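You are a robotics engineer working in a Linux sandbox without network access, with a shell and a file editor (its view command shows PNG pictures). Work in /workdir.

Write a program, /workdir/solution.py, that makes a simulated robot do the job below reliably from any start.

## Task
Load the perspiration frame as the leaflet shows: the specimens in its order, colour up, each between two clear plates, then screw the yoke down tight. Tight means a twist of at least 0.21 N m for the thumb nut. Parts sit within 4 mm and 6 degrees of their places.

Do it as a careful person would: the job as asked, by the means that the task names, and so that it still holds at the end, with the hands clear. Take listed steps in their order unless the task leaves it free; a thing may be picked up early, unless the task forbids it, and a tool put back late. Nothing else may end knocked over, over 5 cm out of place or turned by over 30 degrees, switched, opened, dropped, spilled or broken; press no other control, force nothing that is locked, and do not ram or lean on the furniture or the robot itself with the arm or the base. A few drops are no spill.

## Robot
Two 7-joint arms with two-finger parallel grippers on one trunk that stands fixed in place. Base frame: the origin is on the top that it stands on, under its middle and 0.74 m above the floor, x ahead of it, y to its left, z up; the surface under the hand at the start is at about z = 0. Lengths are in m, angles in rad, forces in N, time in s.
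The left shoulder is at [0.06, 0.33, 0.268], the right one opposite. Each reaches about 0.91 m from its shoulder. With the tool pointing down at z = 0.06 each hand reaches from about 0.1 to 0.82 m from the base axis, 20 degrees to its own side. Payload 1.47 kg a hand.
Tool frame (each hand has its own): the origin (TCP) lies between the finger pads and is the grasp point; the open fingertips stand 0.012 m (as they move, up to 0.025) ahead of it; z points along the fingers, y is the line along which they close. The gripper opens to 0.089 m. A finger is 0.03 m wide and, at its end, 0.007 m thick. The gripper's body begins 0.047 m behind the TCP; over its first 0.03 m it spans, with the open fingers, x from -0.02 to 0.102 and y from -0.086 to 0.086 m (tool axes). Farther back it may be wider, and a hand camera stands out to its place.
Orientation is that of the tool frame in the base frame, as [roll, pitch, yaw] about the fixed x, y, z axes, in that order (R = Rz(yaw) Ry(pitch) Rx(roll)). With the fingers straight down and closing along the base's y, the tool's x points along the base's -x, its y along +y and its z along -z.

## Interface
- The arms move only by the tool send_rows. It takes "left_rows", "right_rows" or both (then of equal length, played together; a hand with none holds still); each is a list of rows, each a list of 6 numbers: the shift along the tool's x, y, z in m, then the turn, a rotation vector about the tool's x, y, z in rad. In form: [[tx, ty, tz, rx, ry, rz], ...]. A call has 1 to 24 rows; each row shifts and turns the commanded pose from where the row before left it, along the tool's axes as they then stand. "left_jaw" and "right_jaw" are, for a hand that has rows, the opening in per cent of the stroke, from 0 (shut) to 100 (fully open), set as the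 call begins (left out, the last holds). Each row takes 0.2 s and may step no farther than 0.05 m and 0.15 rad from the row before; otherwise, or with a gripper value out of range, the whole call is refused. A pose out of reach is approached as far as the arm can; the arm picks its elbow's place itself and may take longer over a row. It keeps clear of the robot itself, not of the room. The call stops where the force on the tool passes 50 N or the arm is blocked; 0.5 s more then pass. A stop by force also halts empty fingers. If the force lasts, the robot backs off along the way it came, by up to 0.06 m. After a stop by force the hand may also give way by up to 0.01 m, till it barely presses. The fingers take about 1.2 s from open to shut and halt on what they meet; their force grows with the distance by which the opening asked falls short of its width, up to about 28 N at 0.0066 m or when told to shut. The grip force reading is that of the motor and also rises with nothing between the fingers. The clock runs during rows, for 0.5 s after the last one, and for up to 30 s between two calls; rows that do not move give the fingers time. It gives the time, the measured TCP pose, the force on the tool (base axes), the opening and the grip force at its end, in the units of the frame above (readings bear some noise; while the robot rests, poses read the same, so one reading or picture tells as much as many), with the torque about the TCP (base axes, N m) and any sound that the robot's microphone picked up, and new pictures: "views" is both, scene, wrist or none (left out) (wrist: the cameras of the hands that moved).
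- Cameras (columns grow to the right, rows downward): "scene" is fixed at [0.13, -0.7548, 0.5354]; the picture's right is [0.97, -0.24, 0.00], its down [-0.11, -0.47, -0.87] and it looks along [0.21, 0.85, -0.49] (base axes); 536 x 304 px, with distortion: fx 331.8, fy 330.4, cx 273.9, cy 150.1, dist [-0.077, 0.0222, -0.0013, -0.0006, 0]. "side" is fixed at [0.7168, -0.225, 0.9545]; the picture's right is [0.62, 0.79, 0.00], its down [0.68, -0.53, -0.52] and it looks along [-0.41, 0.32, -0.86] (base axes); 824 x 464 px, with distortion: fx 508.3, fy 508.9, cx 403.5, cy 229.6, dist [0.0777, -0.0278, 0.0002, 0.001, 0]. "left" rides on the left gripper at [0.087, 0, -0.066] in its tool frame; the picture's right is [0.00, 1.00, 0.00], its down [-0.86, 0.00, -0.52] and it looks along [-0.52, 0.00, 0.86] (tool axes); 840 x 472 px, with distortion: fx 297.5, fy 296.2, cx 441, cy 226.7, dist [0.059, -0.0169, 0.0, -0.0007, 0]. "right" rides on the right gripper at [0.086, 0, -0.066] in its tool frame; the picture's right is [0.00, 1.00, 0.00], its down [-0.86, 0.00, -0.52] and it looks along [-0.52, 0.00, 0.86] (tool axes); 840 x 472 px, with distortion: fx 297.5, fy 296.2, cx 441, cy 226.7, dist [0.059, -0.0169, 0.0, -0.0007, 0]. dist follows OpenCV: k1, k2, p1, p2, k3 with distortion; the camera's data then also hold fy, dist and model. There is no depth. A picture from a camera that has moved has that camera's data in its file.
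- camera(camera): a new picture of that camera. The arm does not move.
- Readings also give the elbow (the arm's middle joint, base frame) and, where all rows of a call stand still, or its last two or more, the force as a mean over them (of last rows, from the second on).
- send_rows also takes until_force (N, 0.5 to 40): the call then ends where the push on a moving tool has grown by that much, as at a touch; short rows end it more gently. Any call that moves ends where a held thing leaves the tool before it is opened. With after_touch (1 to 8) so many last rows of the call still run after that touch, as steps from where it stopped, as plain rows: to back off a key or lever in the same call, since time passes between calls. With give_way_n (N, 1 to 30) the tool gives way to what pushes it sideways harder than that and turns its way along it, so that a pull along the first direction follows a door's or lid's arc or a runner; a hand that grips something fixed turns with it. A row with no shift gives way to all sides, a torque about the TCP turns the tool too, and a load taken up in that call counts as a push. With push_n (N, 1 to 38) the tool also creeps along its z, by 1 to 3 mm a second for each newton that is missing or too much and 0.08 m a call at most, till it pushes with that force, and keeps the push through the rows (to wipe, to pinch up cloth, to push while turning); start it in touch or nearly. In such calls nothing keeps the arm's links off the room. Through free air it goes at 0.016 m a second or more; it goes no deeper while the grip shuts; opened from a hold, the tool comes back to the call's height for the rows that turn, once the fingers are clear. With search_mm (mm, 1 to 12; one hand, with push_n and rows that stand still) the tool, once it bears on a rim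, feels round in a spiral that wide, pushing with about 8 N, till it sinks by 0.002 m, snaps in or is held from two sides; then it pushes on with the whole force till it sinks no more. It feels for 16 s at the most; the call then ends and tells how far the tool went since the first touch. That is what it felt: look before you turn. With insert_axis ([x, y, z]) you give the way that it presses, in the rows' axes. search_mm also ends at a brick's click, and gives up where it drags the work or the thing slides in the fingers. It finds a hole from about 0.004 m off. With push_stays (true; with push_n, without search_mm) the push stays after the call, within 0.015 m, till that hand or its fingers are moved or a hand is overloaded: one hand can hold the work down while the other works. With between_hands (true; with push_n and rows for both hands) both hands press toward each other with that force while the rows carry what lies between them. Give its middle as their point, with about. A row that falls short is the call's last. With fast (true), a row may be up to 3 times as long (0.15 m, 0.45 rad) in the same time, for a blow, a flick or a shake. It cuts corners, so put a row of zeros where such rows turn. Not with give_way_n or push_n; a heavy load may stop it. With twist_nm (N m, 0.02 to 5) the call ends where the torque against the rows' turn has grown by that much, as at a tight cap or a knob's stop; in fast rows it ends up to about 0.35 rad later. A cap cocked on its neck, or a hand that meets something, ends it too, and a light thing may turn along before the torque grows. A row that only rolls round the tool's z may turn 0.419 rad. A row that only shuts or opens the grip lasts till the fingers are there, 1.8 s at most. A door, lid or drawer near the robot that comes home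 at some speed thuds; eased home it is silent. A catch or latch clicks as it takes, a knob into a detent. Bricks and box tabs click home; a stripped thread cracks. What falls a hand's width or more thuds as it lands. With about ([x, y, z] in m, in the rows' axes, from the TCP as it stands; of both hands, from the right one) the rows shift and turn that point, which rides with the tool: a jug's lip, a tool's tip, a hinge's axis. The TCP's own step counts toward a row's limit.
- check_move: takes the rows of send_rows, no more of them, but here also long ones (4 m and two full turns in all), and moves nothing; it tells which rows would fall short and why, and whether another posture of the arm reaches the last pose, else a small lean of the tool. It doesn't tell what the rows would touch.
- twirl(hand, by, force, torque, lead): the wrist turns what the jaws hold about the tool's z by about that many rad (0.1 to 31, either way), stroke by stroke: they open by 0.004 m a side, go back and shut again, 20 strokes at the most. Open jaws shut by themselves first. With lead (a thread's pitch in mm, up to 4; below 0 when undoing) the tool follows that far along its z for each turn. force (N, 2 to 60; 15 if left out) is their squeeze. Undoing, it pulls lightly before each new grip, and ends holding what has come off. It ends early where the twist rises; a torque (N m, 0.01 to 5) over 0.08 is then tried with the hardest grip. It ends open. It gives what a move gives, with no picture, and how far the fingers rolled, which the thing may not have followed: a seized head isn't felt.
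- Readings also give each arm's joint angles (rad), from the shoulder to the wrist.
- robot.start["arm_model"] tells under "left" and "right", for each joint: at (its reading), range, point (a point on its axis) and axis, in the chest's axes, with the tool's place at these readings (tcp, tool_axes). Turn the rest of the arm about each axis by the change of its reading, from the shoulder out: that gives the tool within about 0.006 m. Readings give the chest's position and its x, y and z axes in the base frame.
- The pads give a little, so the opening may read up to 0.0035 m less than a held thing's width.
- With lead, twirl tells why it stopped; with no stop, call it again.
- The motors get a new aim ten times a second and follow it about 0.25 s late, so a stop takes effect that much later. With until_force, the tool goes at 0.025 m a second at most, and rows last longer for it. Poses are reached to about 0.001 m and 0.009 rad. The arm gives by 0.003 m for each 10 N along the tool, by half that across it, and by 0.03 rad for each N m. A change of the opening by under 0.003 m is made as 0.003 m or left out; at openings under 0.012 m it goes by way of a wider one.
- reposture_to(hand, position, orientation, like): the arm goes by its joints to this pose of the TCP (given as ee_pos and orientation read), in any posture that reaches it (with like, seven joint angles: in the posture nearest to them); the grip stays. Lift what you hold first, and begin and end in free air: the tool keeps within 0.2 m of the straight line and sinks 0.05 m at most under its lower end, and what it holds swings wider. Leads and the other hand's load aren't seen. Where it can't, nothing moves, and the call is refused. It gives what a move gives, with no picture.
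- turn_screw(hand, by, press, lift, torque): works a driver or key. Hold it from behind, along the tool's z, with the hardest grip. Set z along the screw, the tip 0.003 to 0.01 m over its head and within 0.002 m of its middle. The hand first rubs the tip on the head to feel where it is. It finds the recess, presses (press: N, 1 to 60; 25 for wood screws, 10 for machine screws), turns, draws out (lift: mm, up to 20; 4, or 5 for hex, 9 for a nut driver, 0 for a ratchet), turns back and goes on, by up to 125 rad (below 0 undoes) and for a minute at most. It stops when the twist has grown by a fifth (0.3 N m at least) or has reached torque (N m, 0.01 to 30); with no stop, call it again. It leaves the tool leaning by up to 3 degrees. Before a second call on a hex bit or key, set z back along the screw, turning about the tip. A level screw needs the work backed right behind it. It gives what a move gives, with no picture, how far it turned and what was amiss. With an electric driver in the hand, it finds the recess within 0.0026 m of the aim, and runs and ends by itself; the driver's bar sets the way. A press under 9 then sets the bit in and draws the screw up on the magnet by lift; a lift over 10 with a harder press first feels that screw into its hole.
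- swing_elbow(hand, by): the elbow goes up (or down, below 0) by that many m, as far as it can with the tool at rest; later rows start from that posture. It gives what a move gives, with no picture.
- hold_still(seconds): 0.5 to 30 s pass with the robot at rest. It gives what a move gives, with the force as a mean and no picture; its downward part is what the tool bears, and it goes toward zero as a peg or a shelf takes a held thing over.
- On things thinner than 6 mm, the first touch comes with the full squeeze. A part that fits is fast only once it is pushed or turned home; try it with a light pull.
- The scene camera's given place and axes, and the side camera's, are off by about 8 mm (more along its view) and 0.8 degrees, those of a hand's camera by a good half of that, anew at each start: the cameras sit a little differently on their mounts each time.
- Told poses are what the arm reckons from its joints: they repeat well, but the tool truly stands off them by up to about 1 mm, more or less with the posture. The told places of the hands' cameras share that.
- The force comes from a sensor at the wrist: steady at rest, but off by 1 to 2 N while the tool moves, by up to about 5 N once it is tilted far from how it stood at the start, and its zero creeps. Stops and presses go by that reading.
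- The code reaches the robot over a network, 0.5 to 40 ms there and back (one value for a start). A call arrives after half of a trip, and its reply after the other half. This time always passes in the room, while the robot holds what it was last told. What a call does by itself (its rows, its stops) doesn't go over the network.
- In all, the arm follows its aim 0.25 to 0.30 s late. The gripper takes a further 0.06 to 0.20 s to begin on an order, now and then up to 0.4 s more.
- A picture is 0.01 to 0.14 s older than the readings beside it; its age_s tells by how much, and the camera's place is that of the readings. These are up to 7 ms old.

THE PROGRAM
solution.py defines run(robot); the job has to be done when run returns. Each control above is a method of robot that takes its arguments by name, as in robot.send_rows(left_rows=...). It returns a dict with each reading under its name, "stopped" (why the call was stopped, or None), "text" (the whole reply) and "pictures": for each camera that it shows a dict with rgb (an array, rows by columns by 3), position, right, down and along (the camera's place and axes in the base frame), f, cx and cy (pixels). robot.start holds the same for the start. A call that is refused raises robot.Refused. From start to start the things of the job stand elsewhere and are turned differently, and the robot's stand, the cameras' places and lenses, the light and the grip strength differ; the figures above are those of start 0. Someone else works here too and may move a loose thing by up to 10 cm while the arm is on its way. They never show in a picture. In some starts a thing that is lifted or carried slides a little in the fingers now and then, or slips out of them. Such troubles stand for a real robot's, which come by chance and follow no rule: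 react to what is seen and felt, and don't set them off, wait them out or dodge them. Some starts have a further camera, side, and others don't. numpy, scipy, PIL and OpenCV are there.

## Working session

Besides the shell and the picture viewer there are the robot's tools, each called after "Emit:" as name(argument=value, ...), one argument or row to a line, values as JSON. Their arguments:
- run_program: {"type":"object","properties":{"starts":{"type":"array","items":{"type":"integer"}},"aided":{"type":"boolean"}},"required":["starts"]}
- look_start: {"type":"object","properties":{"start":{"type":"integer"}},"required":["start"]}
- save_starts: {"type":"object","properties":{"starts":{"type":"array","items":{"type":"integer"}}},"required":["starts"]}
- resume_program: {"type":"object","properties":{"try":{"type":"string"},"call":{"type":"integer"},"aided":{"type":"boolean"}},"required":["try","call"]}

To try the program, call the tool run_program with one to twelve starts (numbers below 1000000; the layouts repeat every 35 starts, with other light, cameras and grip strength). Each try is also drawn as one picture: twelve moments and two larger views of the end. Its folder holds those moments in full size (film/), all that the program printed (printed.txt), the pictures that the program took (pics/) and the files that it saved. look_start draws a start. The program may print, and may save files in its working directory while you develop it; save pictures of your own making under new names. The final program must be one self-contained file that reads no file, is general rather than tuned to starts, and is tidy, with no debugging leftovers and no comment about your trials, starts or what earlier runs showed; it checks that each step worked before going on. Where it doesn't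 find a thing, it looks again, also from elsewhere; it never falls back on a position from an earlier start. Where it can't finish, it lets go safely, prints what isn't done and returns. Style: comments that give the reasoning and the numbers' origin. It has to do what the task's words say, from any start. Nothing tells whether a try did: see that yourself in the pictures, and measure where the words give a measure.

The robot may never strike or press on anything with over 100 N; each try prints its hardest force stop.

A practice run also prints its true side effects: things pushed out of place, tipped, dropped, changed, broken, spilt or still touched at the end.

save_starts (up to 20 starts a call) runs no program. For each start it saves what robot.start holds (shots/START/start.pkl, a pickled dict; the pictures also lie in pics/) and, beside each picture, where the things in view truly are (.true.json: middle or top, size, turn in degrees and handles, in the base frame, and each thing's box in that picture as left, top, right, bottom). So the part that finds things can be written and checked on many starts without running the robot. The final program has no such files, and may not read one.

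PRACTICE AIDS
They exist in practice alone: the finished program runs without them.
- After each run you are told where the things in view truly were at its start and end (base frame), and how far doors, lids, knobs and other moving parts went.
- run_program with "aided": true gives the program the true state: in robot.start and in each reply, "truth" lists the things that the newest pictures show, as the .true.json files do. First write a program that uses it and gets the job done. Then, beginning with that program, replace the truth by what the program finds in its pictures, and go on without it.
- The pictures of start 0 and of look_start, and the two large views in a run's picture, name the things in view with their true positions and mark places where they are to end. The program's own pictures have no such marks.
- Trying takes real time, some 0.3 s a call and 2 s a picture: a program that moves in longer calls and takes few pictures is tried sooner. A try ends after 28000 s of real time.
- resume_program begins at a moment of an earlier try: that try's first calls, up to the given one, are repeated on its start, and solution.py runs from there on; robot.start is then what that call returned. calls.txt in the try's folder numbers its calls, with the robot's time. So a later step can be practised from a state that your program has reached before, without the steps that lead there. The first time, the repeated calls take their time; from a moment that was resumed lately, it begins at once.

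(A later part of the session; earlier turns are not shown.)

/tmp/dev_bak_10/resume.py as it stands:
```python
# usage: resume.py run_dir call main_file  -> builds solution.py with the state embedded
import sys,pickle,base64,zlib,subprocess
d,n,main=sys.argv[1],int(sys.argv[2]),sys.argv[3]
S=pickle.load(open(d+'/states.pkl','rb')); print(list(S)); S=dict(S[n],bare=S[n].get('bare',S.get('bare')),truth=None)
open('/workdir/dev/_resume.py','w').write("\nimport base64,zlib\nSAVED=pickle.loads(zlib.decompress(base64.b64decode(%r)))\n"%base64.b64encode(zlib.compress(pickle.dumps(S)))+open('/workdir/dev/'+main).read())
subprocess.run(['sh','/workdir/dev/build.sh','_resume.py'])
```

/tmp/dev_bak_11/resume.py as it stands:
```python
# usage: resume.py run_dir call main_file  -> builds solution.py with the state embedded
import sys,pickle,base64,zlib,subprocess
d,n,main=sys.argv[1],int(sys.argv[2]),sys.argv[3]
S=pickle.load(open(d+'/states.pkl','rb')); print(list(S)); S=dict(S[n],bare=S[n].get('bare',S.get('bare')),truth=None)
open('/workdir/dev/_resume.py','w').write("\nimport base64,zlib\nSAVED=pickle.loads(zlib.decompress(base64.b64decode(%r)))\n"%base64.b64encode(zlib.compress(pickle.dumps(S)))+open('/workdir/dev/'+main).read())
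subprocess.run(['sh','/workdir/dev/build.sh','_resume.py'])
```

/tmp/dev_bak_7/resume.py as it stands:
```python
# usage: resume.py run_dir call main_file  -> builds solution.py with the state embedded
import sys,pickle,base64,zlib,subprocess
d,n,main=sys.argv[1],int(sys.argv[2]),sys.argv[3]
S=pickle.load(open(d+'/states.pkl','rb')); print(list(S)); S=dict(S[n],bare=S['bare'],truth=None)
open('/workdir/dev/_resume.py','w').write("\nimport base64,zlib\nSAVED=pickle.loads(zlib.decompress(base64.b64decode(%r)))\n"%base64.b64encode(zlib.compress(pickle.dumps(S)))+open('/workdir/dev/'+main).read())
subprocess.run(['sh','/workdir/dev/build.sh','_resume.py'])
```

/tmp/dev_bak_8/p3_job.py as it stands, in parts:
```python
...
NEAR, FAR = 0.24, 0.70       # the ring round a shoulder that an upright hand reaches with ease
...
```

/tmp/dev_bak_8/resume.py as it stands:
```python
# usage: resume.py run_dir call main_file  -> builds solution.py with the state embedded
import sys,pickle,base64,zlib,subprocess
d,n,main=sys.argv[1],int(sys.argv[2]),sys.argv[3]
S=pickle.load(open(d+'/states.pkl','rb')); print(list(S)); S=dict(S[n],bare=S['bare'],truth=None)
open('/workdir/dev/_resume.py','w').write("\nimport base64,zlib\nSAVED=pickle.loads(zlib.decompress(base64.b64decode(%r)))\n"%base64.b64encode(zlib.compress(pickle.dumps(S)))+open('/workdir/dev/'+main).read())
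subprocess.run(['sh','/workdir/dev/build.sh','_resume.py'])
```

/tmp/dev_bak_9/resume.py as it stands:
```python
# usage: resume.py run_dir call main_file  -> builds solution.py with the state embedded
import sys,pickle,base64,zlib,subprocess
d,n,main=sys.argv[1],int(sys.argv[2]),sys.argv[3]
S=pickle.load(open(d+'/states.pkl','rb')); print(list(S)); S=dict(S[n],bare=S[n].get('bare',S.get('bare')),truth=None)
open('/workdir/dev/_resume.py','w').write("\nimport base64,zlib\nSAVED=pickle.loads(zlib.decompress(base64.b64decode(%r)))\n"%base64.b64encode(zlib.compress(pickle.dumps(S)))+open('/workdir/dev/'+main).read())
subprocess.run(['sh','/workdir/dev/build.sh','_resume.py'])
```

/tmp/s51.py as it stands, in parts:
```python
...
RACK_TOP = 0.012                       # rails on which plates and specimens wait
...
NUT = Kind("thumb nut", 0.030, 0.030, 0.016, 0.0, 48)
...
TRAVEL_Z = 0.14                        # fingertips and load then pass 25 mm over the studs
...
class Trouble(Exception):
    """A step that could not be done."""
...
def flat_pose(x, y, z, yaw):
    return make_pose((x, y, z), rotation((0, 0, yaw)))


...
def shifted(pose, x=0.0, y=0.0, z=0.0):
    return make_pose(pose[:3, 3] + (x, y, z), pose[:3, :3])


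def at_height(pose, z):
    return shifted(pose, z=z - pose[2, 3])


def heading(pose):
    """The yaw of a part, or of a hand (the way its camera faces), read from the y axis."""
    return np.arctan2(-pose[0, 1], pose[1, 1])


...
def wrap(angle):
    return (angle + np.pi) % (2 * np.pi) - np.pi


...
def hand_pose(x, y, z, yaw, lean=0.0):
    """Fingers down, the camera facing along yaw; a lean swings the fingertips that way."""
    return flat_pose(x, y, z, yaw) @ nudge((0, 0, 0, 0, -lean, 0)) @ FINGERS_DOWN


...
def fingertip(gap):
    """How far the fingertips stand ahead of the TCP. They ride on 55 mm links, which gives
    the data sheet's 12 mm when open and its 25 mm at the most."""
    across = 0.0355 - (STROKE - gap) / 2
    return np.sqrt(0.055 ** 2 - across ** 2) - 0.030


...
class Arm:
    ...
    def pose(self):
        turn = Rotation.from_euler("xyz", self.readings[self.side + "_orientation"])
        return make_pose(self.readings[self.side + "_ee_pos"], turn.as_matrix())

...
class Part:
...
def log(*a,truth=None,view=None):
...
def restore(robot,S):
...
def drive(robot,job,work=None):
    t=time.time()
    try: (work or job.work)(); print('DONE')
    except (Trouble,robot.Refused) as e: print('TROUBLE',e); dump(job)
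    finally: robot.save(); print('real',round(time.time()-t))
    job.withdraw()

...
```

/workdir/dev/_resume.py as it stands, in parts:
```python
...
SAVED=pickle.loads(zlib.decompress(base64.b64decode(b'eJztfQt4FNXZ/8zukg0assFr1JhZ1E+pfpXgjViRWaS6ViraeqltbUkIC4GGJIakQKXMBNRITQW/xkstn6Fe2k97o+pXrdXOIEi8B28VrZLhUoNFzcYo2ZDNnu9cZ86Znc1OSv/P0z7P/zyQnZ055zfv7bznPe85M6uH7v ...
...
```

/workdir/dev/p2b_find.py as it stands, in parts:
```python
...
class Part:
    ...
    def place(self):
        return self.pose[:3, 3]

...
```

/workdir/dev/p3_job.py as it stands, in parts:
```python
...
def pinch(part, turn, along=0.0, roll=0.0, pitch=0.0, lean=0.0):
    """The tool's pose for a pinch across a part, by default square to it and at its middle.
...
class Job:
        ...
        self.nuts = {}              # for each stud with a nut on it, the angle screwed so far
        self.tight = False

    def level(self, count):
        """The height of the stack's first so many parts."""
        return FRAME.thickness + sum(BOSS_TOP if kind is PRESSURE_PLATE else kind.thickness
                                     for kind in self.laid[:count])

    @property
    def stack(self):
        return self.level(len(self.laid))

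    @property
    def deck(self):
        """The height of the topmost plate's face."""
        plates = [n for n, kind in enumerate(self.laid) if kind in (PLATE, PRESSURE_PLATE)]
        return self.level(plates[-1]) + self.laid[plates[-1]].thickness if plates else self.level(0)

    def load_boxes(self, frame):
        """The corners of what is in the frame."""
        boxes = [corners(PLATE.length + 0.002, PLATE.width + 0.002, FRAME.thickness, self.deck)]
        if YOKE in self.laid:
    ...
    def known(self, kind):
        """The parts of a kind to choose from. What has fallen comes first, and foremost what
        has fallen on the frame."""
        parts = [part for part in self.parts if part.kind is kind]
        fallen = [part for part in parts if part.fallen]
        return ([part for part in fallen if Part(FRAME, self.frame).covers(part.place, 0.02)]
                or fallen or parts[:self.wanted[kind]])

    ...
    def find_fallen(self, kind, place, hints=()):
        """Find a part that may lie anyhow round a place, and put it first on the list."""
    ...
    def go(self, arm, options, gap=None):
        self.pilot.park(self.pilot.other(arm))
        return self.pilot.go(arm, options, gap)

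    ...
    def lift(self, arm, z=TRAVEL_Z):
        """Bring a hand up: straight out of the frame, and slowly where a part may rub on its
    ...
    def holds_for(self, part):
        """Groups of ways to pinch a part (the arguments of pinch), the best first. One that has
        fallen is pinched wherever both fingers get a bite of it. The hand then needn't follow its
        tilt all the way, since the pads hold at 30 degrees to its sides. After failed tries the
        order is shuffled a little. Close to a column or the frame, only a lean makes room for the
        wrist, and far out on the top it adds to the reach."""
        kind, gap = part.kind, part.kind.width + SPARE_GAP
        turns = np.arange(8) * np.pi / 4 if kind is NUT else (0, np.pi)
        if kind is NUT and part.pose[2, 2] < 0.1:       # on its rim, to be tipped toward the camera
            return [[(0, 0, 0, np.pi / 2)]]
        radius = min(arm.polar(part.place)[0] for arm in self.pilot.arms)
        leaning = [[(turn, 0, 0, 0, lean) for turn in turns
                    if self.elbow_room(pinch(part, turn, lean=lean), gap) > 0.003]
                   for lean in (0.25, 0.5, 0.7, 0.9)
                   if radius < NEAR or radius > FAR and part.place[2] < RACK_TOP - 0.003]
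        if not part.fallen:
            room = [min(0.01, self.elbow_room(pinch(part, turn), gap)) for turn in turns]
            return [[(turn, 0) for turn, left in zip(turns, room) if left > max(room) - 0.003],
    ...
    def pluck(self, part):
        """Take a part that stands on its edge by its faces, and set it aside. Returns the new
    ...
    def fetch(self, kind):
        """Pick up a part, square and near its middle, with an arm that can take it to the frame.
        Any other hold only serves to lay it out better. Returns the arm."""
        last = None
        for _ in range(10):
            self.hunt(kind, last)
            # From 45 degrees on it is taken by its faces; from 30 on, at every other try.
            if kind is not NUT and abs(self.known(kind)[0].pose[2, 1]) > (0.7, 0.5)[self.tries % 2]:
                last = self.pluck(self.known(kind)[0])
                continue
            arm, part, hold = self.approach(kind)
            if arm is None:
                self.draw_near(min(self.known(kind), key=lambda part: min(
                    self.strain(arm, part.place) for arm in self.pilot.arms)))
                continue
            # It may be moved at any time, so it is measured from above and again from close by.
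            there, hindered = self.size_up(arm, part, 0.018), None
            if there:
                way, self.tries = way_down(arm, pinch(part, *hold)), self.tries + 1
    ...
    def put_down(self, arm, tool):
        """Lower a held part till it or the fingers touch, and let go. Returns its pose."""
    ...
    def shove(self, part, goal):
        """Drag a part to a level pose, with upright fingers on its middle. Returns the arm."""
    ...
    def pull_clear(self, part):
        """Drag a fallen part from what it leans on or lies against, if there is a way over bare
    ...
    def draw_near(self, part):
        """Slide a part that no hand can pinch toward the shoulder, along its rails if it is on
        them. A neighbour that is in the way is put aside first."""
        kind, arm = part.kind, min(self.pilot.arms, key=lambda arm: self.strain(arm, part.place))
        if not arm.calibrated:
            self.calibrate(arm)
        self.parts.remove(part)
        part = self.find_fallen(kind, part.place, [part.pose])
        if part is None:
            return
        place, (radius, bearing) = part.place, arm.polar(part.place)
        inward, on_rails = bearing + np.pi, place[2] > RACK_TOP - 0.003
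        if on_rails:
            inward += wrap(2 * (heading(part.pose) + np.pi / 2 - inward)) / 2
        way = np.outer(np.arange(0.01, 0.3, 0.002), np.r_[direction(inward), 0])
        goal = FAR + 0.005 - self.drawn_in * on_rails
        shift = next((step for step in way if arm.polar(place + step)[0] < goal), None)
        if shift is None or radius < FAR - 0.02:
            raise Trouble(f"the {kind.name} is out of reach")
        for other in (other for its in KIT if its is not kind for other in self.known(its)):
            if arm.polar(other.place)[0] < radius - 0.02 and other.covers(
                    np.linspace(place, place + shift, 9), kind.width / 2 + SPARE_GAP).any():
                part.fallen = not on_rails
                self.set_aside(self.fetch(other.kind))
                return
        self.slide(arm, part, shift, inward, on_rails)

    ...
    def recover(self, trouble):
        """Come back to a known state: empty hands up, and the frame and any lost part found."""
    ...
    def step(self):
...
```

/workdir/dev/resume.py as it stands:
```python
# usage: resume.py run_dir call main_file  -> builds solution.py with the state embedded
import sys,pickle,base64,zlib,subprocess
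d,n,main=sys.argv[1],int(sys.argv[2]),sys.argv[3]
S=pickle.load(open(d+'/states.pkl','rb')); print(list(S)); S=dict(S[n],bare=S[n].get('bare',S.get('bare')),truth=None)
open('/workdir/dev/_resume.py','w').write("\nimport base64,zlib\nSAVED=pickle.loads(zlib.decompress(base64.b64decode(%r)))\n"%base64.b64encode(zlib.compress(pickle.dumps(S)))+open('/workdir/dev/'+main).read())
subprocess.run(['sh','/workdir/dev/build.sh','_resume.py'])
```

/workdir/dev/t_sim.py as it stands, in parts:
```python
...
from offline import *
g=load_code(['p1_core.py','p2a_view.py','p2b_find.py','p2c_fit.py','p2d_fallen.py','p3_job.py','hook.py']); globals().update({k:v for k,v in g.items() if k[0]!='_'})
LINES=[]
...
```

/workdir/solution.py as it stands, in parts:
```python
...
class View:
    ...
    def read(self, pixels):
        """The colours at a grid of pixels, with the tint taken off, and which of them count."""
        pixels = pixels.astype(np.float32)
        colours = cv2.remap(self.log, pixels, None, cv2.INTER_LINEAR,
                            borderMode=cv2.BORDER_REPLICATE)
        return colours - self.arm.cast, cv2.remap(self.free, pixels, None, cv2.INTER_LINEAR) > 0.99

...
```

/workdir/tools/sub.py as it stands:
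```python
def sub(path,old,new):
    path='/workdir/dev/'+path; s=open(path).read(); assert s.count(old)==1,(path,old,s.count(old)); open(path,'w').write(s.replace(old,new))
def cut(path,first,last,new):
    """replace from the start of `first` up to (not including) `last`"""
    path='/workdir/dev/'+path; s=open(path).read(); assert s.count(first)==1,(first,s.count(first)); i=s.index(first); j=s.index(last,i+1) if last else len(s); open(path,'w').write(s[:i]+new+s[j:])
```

```bash
cd /workdir && cat > /tmp/e93.py <<'E'
from sub import *
F='p3_job.py'
sub('p2b_find.py','''    @property
    def box(self):''','''    @property
    def on_rim(self):
        return self.kind is NUT and self.pose[2, 2] < 0.1

    @property
    def box(self):''')
sub(F,'''        if kind is NUT and part.pose[2, 2] < 0.1:       # on its rim, to be tipped toward the camera
''','''        if part.on_rim:             # to be tipped toward the camera
''')
sub(F,'''            # From 45 degrees on it is taken by its faces; from 30 on, at every other try.
            if kind is not NUT and abs(self.known(kind)[0].pose[2, 1]) > (0.7, 0.5)[self.tries % 2]:
                last = self.pluck(self.known(kind)[0])
                continue
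''','''            # From 45 degrees on it is taken by its faces; from 30 on, and a nut on its rim, only
            # at every other try.
            first, odd = self.known(kind)[0], self.tries % 2
            if (first.on_rim and odd) if kind is NUT else abs(first.pose[2, 1]) > (0.7, 0.5)[odd]:
                last = self.pluck(first)
                continue
''')
sub(F,'''        """Slide a part that no hand can pinch toward the shoulder, along its rails if it is on
        them. A neighbour that is in the way is put aside first."""
''','''        """Get at a part that no hand can pinch. One that lies in a nook, as at the leaflet's foot,
        is taken out of it. One that is too far is slid toward the shoulder, along its rails if
        it is on them, and a neighbour that is in the way is put aside first."""
''')
sub(F,'''        if on_rails:
            inward += wrap(''','''        if part.on_rim and radius < FAR:
            self.pluck(part)
            return
        if radius < FAR - 0.02 and not on_rails and self.pull_clear(part):
            return
        if on_rails:
            inward += wrap(''')
sub(F,'inward, on_rails = bearing + np.pi, place[2] > RACK_TOP - 0.003','inward, on_rails = bearing + np.pi, place[2] > RACK_TOP - 0.003 and not part.on_rim')
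E
PYTHONPATH=tools python3 /tmp/e93.py; grep -n "def draw_near" -A34 dev/p3_job.py | cut -c1-130
cat > dev/r_nook.py <<'E'

def run(robot):
    spy, job = restore(robot, SAVED)
    def work():
        job.parts = [p for p in job.parts if p.place[1] > -0.3]
        job.find_fallen(NUT, np.array([0.59, -0.41, 0]))
        job.work()
    drive(spy, job, work)
E
python3 dev/resume.py runs/060_start213 639 r_nook.py | tail -n +2
```

```text
835:    def draw_near(self, part):
836-        """Get at a part that no hand can pinch. One that lies in a nook, as at the leaflet's foot,
837-        is taken out of it. One that is too far is slid toward the shoulder, along its rails if
838-        it is on them, and a neighbour that is in the way is put aside first."""
839-        kind, arm = part.kind, min(self.pilot.arms, key=lambda arm: self.strain(arm, part.place))
840-        if not arm.calibrated:
841-            self.calibrate(arm)
842-        self.parts.remove(part)
843-        part = self.find_fallen(kind, part.place, [part.pose])
844-        if part is None:
845-            return
846-        place, (radius, bearing) = part.place, arm.polar(part.place)
847-        inward, on_rails = bearing + np.pi, place[2] > RACK_TOP - 0.003 and not part.on_rim
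848-        if part.on_rim and radius < FAR:
849-            self.pluck(part)
850-            return
851-        if radius < FAR - 0.02 and not on_rails and self.pull_clear(part):
852-            return
853-        if on_rails:
854-            inward += wrap(2 * (heading(part.pose) + np.pi / 2 - inward)) / 2
855-        way = np.outer(np.arange(0.01, 0.3, 0.002), np.r_[direction(inward), 0])
856-        goal = FAR + 0.005 - self.drawn_in * on_rails
857-        shift = next((step for step in way if arm.polar(place + step)[0] < goal), None)
858-        if shift is None or radius < FAR - 0.02:
859-            raise Trouble(f"the {kind.name} is out of reach")
860-        for other in (other for its in KIT if its is not kind for other in self.known(its)):
861-            if arm.polar(other.place)[0] < radius - 0.02 and other.covers(
862-                    np.linspace(place, place + shift, 9), kind.width / 2 + SPARE_GAP).any():
863-                part.fallen = not on_rails
864-                self.set_aside(self.fetch(other.kind))
865-                return
866-        self.slide(arm, part, shift, inward, on_rails)
867-
868-    def slide(self, arm, part, shift, inward, on_rails):
869-        """A hand that leans, with its camera on top, reaches 0.87 m with the lower edge of its
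```

Emit:
resume_program(
  try="059_start213",
  call=699,
  aided=true,
)

```text
start 213: the program ran to its end; ended at 1754 s after 188 calls; force stops 0; side effects: none; picture: runs/063_start213/film.png
truly, at the start (base frame, m): frame base middle [0.28, -0.232, 0.045], turned -180.0 degrees; acrylic plate middle [0.178, -0.001, 0.015], turned -5.0 degrees; webbing specimen middle [0.251, -0.529, 0.013], turned 15.0 degrees; acrylic plate middle [0.185, 0.089, 0.015], turned -5.0 degrees; webbing specimen middle [0.214, -0.388, 0.013], turned 15.0 degrees; acrylic plate middle [0.193, 0.178, 0.015], turned -5.0 degrees; webbing specimen middle [0.269, -0.6, 0.013], turned 15.0 degrees; acrylic plate middle [0.44, 0.122, 0.015], turned -9.0 degrees; webbing specimen middle [0.233, -0.458, 0.013], turned 15.0 degrees; acrylic plate middle [0.454, 0.211, 0.015], turned -9.0 degrees; pressure plate middle [0.426, 0.034, 0.023], turned -9.0 degrees; yoke bar middle [0.447, -0.242, 0.004], turned 100.0 degrees; thumb nut middle [0.403, -0.491, 0.008], turned -144.0 degrees; thumb nut middle [0.23, -0.089, 0.008], turned -85.0 degrees; plate rest middle [0.44, 0.122, 0.006], turned -99.0 degrees; leaflet middle [0.658, -0.188, 0.133], turned -89.0 degrees
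truly, at the end (base frame, m): frame base middle [0.291, -0.209, 0.045], turned 163.0 degrees; acrylic plate middle [0.292, -0.209, 0.031], turned -17.0 degrees; webbing specimen middle [0.292, -0.208, 0.02], turned 163.0 degrees; acrylic plate middle [0.292, -0.208, 0.024], turned -17.0 degrees; webbing specimen middle [0.293, -0.207, 0.028], turned 163.0 degrees; acrylic plate middle [0.291, -0.209, 0.046], turned -16.0 degrees; webbing specimen middle [0.291, -0.209, 0.035], turned 163.0 degrees; acrylic plate middle [0.291, -0.208, 0.016], turned -17.0 degrees; webbing specimen middle [0.292, -0.209, 0.042], turned 164.0 degrees; acrylic plate middle [0.291, -0.209, 0.039], turned -17.0 degrees; pressure plate middle [0.291, -0.209, 0.059], turned -17.0 degrees; yoke bar middle [0.292, -0.209, 0.074], turned 163.0 degrees; thumb nut middle [0.351, -0.226, 0.086], turned -130.0 degrees; thumb nut middle [0.231, -0.191, 0.086], turned 83.0 degrees; plate rest middle [0.242, -0.494, 0.006], turned -75.0 degrees
DONE
real 516
```

```bash
cd /workdir && grep -E "NOTE|RECOVER|twirl -?0" runs/063_start213/log.txt | cut -c1-150 | tail -22
```

```text
[10]   RECOVER rim 504 [19.88 34.45]
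[10]   RECOVER thumb nut 2.4 [ 339.9 -103.4   14.6] [90.  0.] | true [-0.  -0.3] foot -19.0 yaw -85.1 tilt 90
[19]   RECOVER rim 495 [19.96 33.14]
[19]   RECOVER thumb nut 2.4 [ 340.  -103.    14.6] [90.  0.] | true [-0.   0.2] foot -19.0 yaw -84.8 tilt 90
[24]   NOTE pluck [ 19.   19.6   8.   85.1 -34.5 -34.5] [ 0.1 -0.5 -0.1] 0.0159 [ 1.3  0.3 -1.2]
[30]   NOTE set aside [ 539.9 -448.    14.5] 0.0385
[42]   RECOVER thumb nut 2.82 [ 294.3 -154.2   -0.1] [0. 0.] | true [1.2 0.6] foot -0.3 yaw 53.3 tilt 0
[63]   twirl 0.0625 0.05 False 2.007 2 2.0
[85]   twirl -0.0625 0.05 False 2.007 2 2.0
[94]   twirl 0.0625 0.05 False 14.992 6 17.0
[103]   twirl 0.0625 0.05 False 14.207 5 31.2
[111]   twirl -0.0625 0.05 False 13.369 8 15.4
[120]   twirl -0.0625 0.05 False 14.992 6 30.4
[129]   twirl -0.0625 0.27 False 3.002 3 33.4
[138]   twirl 0.0625 0.27 False 3.002 2 34.2
[146]   twirl -0.0625 0.27 False 3.002 3 36.4
[155]   twirl 0.0625 0.27 False 3.002 2 37.2
[163]   twirl -0.0625 0.27 True 2.234 3 38.6
[172]   twirl 0.0625 0.27 True 2.094 3 39.3
[180]   twirl -0.0625 0.27 True 0.017 2 38.6
```

```bash
cd /workdir && cat > dev/r_foot.py <<'E'

def run(robot):
    spy, job = restore(robot, SAVED)
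    def finish(n):
        trouble = None
        for _ in range(5):
            try:
                if trouble: job.recover(trouble)
                job.step(); trouble = None
            except (Trouble, robot.Refused) as e:
                trouble = e; log('  NOTE', e)
            if len(job.laid) + len(job.nuts) >= n: return
        raise Trouble('not made up')
    def work():
        for y in (0.0, -0.08):
            kind = job.plan[len(job.laid)]
            while True:
                try: arm = job.fetch(kind); L = job.pilot.leaflet
                except Dropped as e: job.recover(e); continue
                tools = [L @ hand_pose(-kind.width / 2 - 0.04, y, fingertip(kind.width) - 0.002, t) for t in (np.pi / 2, -np.pi / 2)]
                try: tool = tools[job.go(arm, [[at_height(t, TRAVEL_Z), t] for t in tools])]; pose = job.put_down(arm, tool); break
                except Dropped as e: job.recover(e)
            job.lift(arm)
            part = Part(kind, flat_pose(*pose[:2, 3], 0, heading(pose)), 1.0, True); job.parts.insert(0, part)
            goal = shifted(part.pose, *(0.037 * L[:3, 0]))
            job.shove(part, goal)
            log('NOTE staged', kind.name)
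            job.find_fallen(kind, goal[:3, 3])
            finish(len(job.laid) + 1)
    drive(spy, job, work)
E
python3 dev/resume.py runs/060_start213 77 r_foot.py | tail -n +2
```

```text
(no output)
```

Emit:
resume_program(
  try="060_start213",
  call=77,
  aided=true,
)

```text
start 213: the program ran to its end; ended at 618 s after 260 calls; force stops 0; side effects: none; picture: runs/064_start213/film.png
truly, at the start (base frame, m): frame base middle [0.28, -0.232, 0.045], turned -180.0 degrees; acrylic plate middle [0.178, -0.001, 0.015], turned -5.0 degrees; webbing specimen middle [0.251, -0.529, 0.013], turned 15.0 degrees; acrylic plate middle [0.185, 0.089, 0.015], turned -5.0 degrees; webbing specimen middle [0.214, -0.388, 0.013], turned 15.0 degrees; acrylic plate middle [0.193, 0.178, 0.015], turned -5.0 degrees; webbing specimen middle [0.269, -0.6, 0.013], turned 15.0 degrees; acrylic plate middle [0.44, 0.122, 0.015], turned -9.0 degrees; webbing specimen middle [0.233, -0.458, 0.013], turned 15.0 degrees; acrylic plate middle [0.454, 0.211, 0.015], turned -9.0 degrees; pressure plate middle [0.426, 0.034, 0.023], turned -9.0 degrees; yoke bar middle [0.447, -0.242, 0.004], turned 100.0 degrees; thumb nut middle [0.403, -0.491, 0.008], turned -144.0 degrees; thumb nut middle [0.23, -0.089, 0.008], turned -85.0 degrees; plate rest middle [0.44, 0.122, 0.006], turned -99.0 degrees; leaflet middle [0.658, -0.188, 0.133], turned -89.0 degrees
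truly, at the end (base frame, m): frame base middle [0.291, -0.208, 0.045], turned 162.0 degrees; acrylic plate middle [0.178, -0.001, 0.015], turned -5.0 degrees; webbing specimen middle [0.291, -0.208, 0.02], turned 162.0 degrees; acrylic plate middle [0.185, 0.089, 0.015], turned -5.0 degrees; webbing specimen middle [0.214, -0.388, 0.013], turned 15.0 degrees; acrylic plate middle [0.193, 0.178, 0.015], turned -5.0 degrees; webbing specimen middle [0.269, -0.6, 0.013], turned 15.0 degrees; acrylic plate middle [0.44, 0.124, 0.015], turned -9.0 degrees; webbing specimen middle [0.233, -0.458, 0.013], turned 15.0 degrees; acrylic plate middle [0.291, -0.209, 0.017], turned 162.0 degrees; pressure plate middle [0.426, 0.034, 0.023], turned -9.0 degrees; yoke bar middle [0.442, -0.243, 0.004], turned 104.0 degrees; thumb nut middle [0.403, -0.491, 0.008], turned -144.0 degrees; thumb nut middle [0.23, -0.089, 0.008], turned -85.0 degrees; plate rest middle [0.242, -0.494, 0.006], turned -75.0 degrees
the clear plate has slipped out of the fingers; looking again
DONE
real 302
```

```bash
cd /workdir && grep -E "NOTE|RECOVER|LAY|inspect|stopped" runs/064_start213/log.txt | cut -c1-150 | tail -32
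```

```text
  [12] send_rows stopped: stopped in row 5 (left hand): the held thing left the tool
[24]   RECOVER clear plate 2.33 [ 60.1 357.5  15.3] [-0.  0.] | true [-0.2  0.1] foot 1.0 yaw 0.6 tilt 0
[40]   NOTE set aside [ 498.3 -198.1    0.4] 0.0215
[42]   NOTE shove clear plate [  0. -37.   0.   0.   0.   0.] 4
[49] NOTE staged clear plate
[59]   RECOVER clear plate 2.67 [232.9  90.1   5. ] [-1. -0.] | true [-0.1 -0.7] foot -0.4 yaw -0.2 tilt 0
[59] LAY clear plate
[89]   RECOVER clear plate 2.39 [226.5  84.2  -3.7] [-0. -0.] | true [ 0.7 -0.3] foot 0.4 yaw -0.4 tilt 0
[89]   NOTE pull clear [-24.75  24.75   0.  ] 465 74
[89]   NOTE shove clear plate [25.4 24.1  0.6  0.5 -0.   0. ] 4
[106]   RECOVER clear plate 2.73 [196.5 101.7  -1.5] [-0.  0.] | true [-0.1  0. ] foot 0.3 yaw 0.4 tilt 0
[174]   NOTE set aside [ 509.5 -276.9    1.3] 0.0242
[176]   NOTE shove red specimen [ 0.1 37.   0.   0.   0.   0. ] 4
[183] NOTE staged red specimen
[193]   RECOVER red specimen 2.94 [255.9  10.2  -0.8] [-0. -0.] | true [ 0.1 -0.3] foot 0.7 yaw -0.3 tilt 0
[193] LAY red specimen
[203]   RECOVER red specimen 2.94 [256.1  10.3  -0.5] [ 0. -0.] | true [ 0.  -0.1] foot 0.3 yaw -0.3 tilt 0
[203]   NOTE pull clear [-26.79  64.67   0.  ] 398 63
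[203]   NOTE shove red specimen [65.3 25.3  0.4  0.2  0.1 -0. ] 4
[220]   RECOVER red specimen 2.94 [223.2  57.2   1.6] [-0. -0.] | true [0.3 0.2] foot 0.5 yaw 0.1 tilt 0
[257]   inspect 0.85 [ 0.2 -0.3 -0.4  0.   0.  -0.2] | true [0.1 0.2] foot 0.3 yaw -0.2 tilt 0
```

```bash
cd /workdir && cat dev/final.sh && sh dev/final.sh && wc -l solution.py && awk 'length>104' solution.py | head; grep -n "DBG\|log(\|print(" solution.py | head -20; python3 -c "import ast;ast.parse(open('solution.py').read());print('ok')"; diff /tmp/final_v1.py solution.py | head -150
```

```text
cd /workdir/dev; cat p1_core.py p2a_view.py p2b_find.py p2c_fit.py p2d_fallen.py p3_job.py main_final.py | grep -v '#DBG$' > ../solution.py; python3 ../tools/lint.py; python3 -m py_compile ../solution.py; wc -l ../solution.py
2571 ../solution.py
2571 solution.py
676:        self.log = np.log(cv2.GaussianBlur(picture["rgb"].astype(np.float32), (0, 0), 0.7) + 12)
1102:            webbing = has_hue(np.log(colours[:, 2:-2]), kind.hue, 0.2, 20).astype(np.float32)
2423:        print(f"{trouble}; looking again")
2556:                print(f"The {arm.side} hand stays where it is: {error}")
2570:        print(f"Stopped: {error}. Not done: {job.left_undone()}.")
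ok
778a779,782
>     def on_rim(self):
>         return self.kind is NUT and self.pose[2, 2] < 0.1
> 
>     @property
1304c1308,1311
<     axis, what is brass in all views is then 30 mm long and under 21 mm wide, and not round."""
---
>     axis, what is brass in all views is then 30 mm long and under 21 mm wide, and not round.
>     A view in which a spot may be hidden has no say on it, but two have to show it."""
>     if len(views) < 2 or place[2] > NUT.width:
>         return None
1307,1308c1314,1317
<     brass = np.all([has_hue(colours, NUT.hue, 0.2) | ~free for colours, free in patches], axis=0)
<     if place[2] > NUT.width or not 250 < brass.sum() < 650:
---
>     colours, free = (np.array(layers) for layers in zip(*patches))
>     shown = has_hue(colours, NUT.hue, 0.2)
>     brass = (shown | ~free).all(0) & (shown.sum(0) >= 2)
>     if not 250 < brass.sum() < 650:
1751c1760
<         if kind is NUT and part.pose[2, 2] < 0.1:       # on its rim, to be tipped toward the camera
---
>         if part.on_rim:             # to be tipped toward the camera
1871,1876c1880,1894
<     def pluck(self, part):
<         """Take a part that stands on a long edge by its faces, 12 mm deep, and set it aside.
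<         The hand follows its slant as far as the posts allow. Returns the new place."""
<         kind, arm, side = part.kind, self.handiest(part.place), np.sign(part.pose[2, 1])
<         gap, dice = kind.thickness + 2 * SPARE_GAP, np.random.default_rng(self.tries)
<         in_line, upright = -side * np.pi / 2, np.arctan2(-part.pose[2, 1], part.pose[2, 2])
---
>     def edge_holds(self, part, gap):
>         """Tool poses that take a standing part by its faces, 12 mm deep, the best first. The hand
>         follows its slant as far as the posts allow. Round a nut's axis it may lean as it likes,
>         and from side to side a little, since the nut tips along."""
>         kind, dice = part.kind, np.random.default_rng(self.tries)
>         if kind is NUT:
>             side, in_line, upright = 1, -np.pi / 2, -np.pi / 2
>             rolls = in_line + np.array([0, 0.35, -0.35])
>             spots = [(abs(lean), flat_pose(0, 0, 0, lean - np.pi / 2))
>                      for lean in (0, 0.45, -0.45, 0.8, -0.8)]
>         else:
>             side = np.sign(part.pose[2, 1])
>             in_line, upright = -side * np.pi / 2, np.arctan2(-part.pose[2, 1], part.pose[2, 2])
>             rolls = np.linspace(in_line, upright, 4)
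>             spots = [(10 * abs(x), make_pose((x, 0, 0))) for x in (0, 0.015, -0.015, 0.03, -0.03)]
1878,1881c1896,1898
<         for along, roll in itertools.product((0, 0.015, -0.015, 0.03, -0.03),
<                                              np.linspace(in_line, upright, 4)):
<             edge = part.pose @ nudge((along, side * (kind.width / 2 - 0.012), kind.thickness / 2,
<                                       roll, 0, 0))
---
>         for (cost, spot), roll in itertools.product(spots, rolls):
>             edge = part.pose @ spot @ nudge((0, side * (kind.width / 2 - 0.012), kind.thickness / 2,
>                                              roll, 0, 0))
1883,1887c1900,1912
<                 merit = (min(self.elbow_room(tool, gap), 0.006) / 0.004 - 10 * abs(along)
<                          - (roll - in_line) ** 2 - 2 * (roll - upright) ** 2
<                          + dice.normal(0, 0.15 * min(self.tries, 2)))
<                 ranked.append((merit, tool))
<         ways = [way_down(arm, tool) for _, tool in sorted(ranked, key=lambda entry: -entry[0])[:6]]
---
>                 balls = hand_balls(tool, gap)
>                 if self.pilot.room_clearance(balls[:5], balls) > 0.002:
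>                     ranked.append((min(self.elbow_room(tool, gap), 0.006) / 0.004 - cost
>                                    - (roll - in_line) ** 2 - 2 * (roll - upright) ** 2
>                                    + dice.normal(0, 0.15 * min(self.tries, 2)), tool))
>         return [tool for _, tool in sorted(ranked, key=lambda entry: -entry[0])[:6]]
> 
>     def pluck(self, part):
>         """Take a part that stands on its edge by its faces, and set it aside. Returns the new
>         place."""
>         kind, arm = part.kind, self.handiest(part.place)
>         gap = kind.thickness + SPARE_GAP * (1 if kind is NUT else 2)
>         ways = [way_down(arm, tool) for tool in self.edge_holds(part, gap)]
1911,1913c1936,1940
<             # From 45 degrees on it is taken by its faces; from 30 on, at every other try.
<             if kind is not NUT and abs(self.known(kind)[0].pose[2, 1]) > (0.7, 0.5)[self.tries % 2]:
<                 last = self.pluck(self.known(kind)[0])
---
>             # From 45 degrees on it is taken by its faces; from 30 on, and a nut on its rim, only
>             # at every other try.
>             first, odd = self.known(kind)[0], self.tries % 2
>             if (first.on_rim and odd) if kind is NUT else abs(first.pose[2, 1]) > (0.7, 0.5)[odd]:
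>                 last = self.pluck(first)
2113,2114c2140,2142
<         """Slide a part that no hand can pinch toward the shoulder, along its rails if it is on
<         them. A neighbour that is in the way is put aside first."""
---
>         """Get at a part that no hand can pinch. One that lies in a nook, as at the leaflet's foot,
>         is taken out of it. One that is too far is slid toward the shoulder, along its rails if
>         it is on them, and a neighbour that is in the way is put aside first."""
2123c2151,2156
<         inward, on_rails = bearing + np.pi, place[2] > RACK_TOP - 0.003
---
>         inward, on_rails = bearing + np.pi, place[2] > RACK_TOP - 0.003 and not part.on_rim
>         if part.on_rim and radius < FAR:
>             self.pluck(part)
>             return
>         if radius < FAR - 0.02 and not on_rails and self.pull_clear(part):
>             return
```

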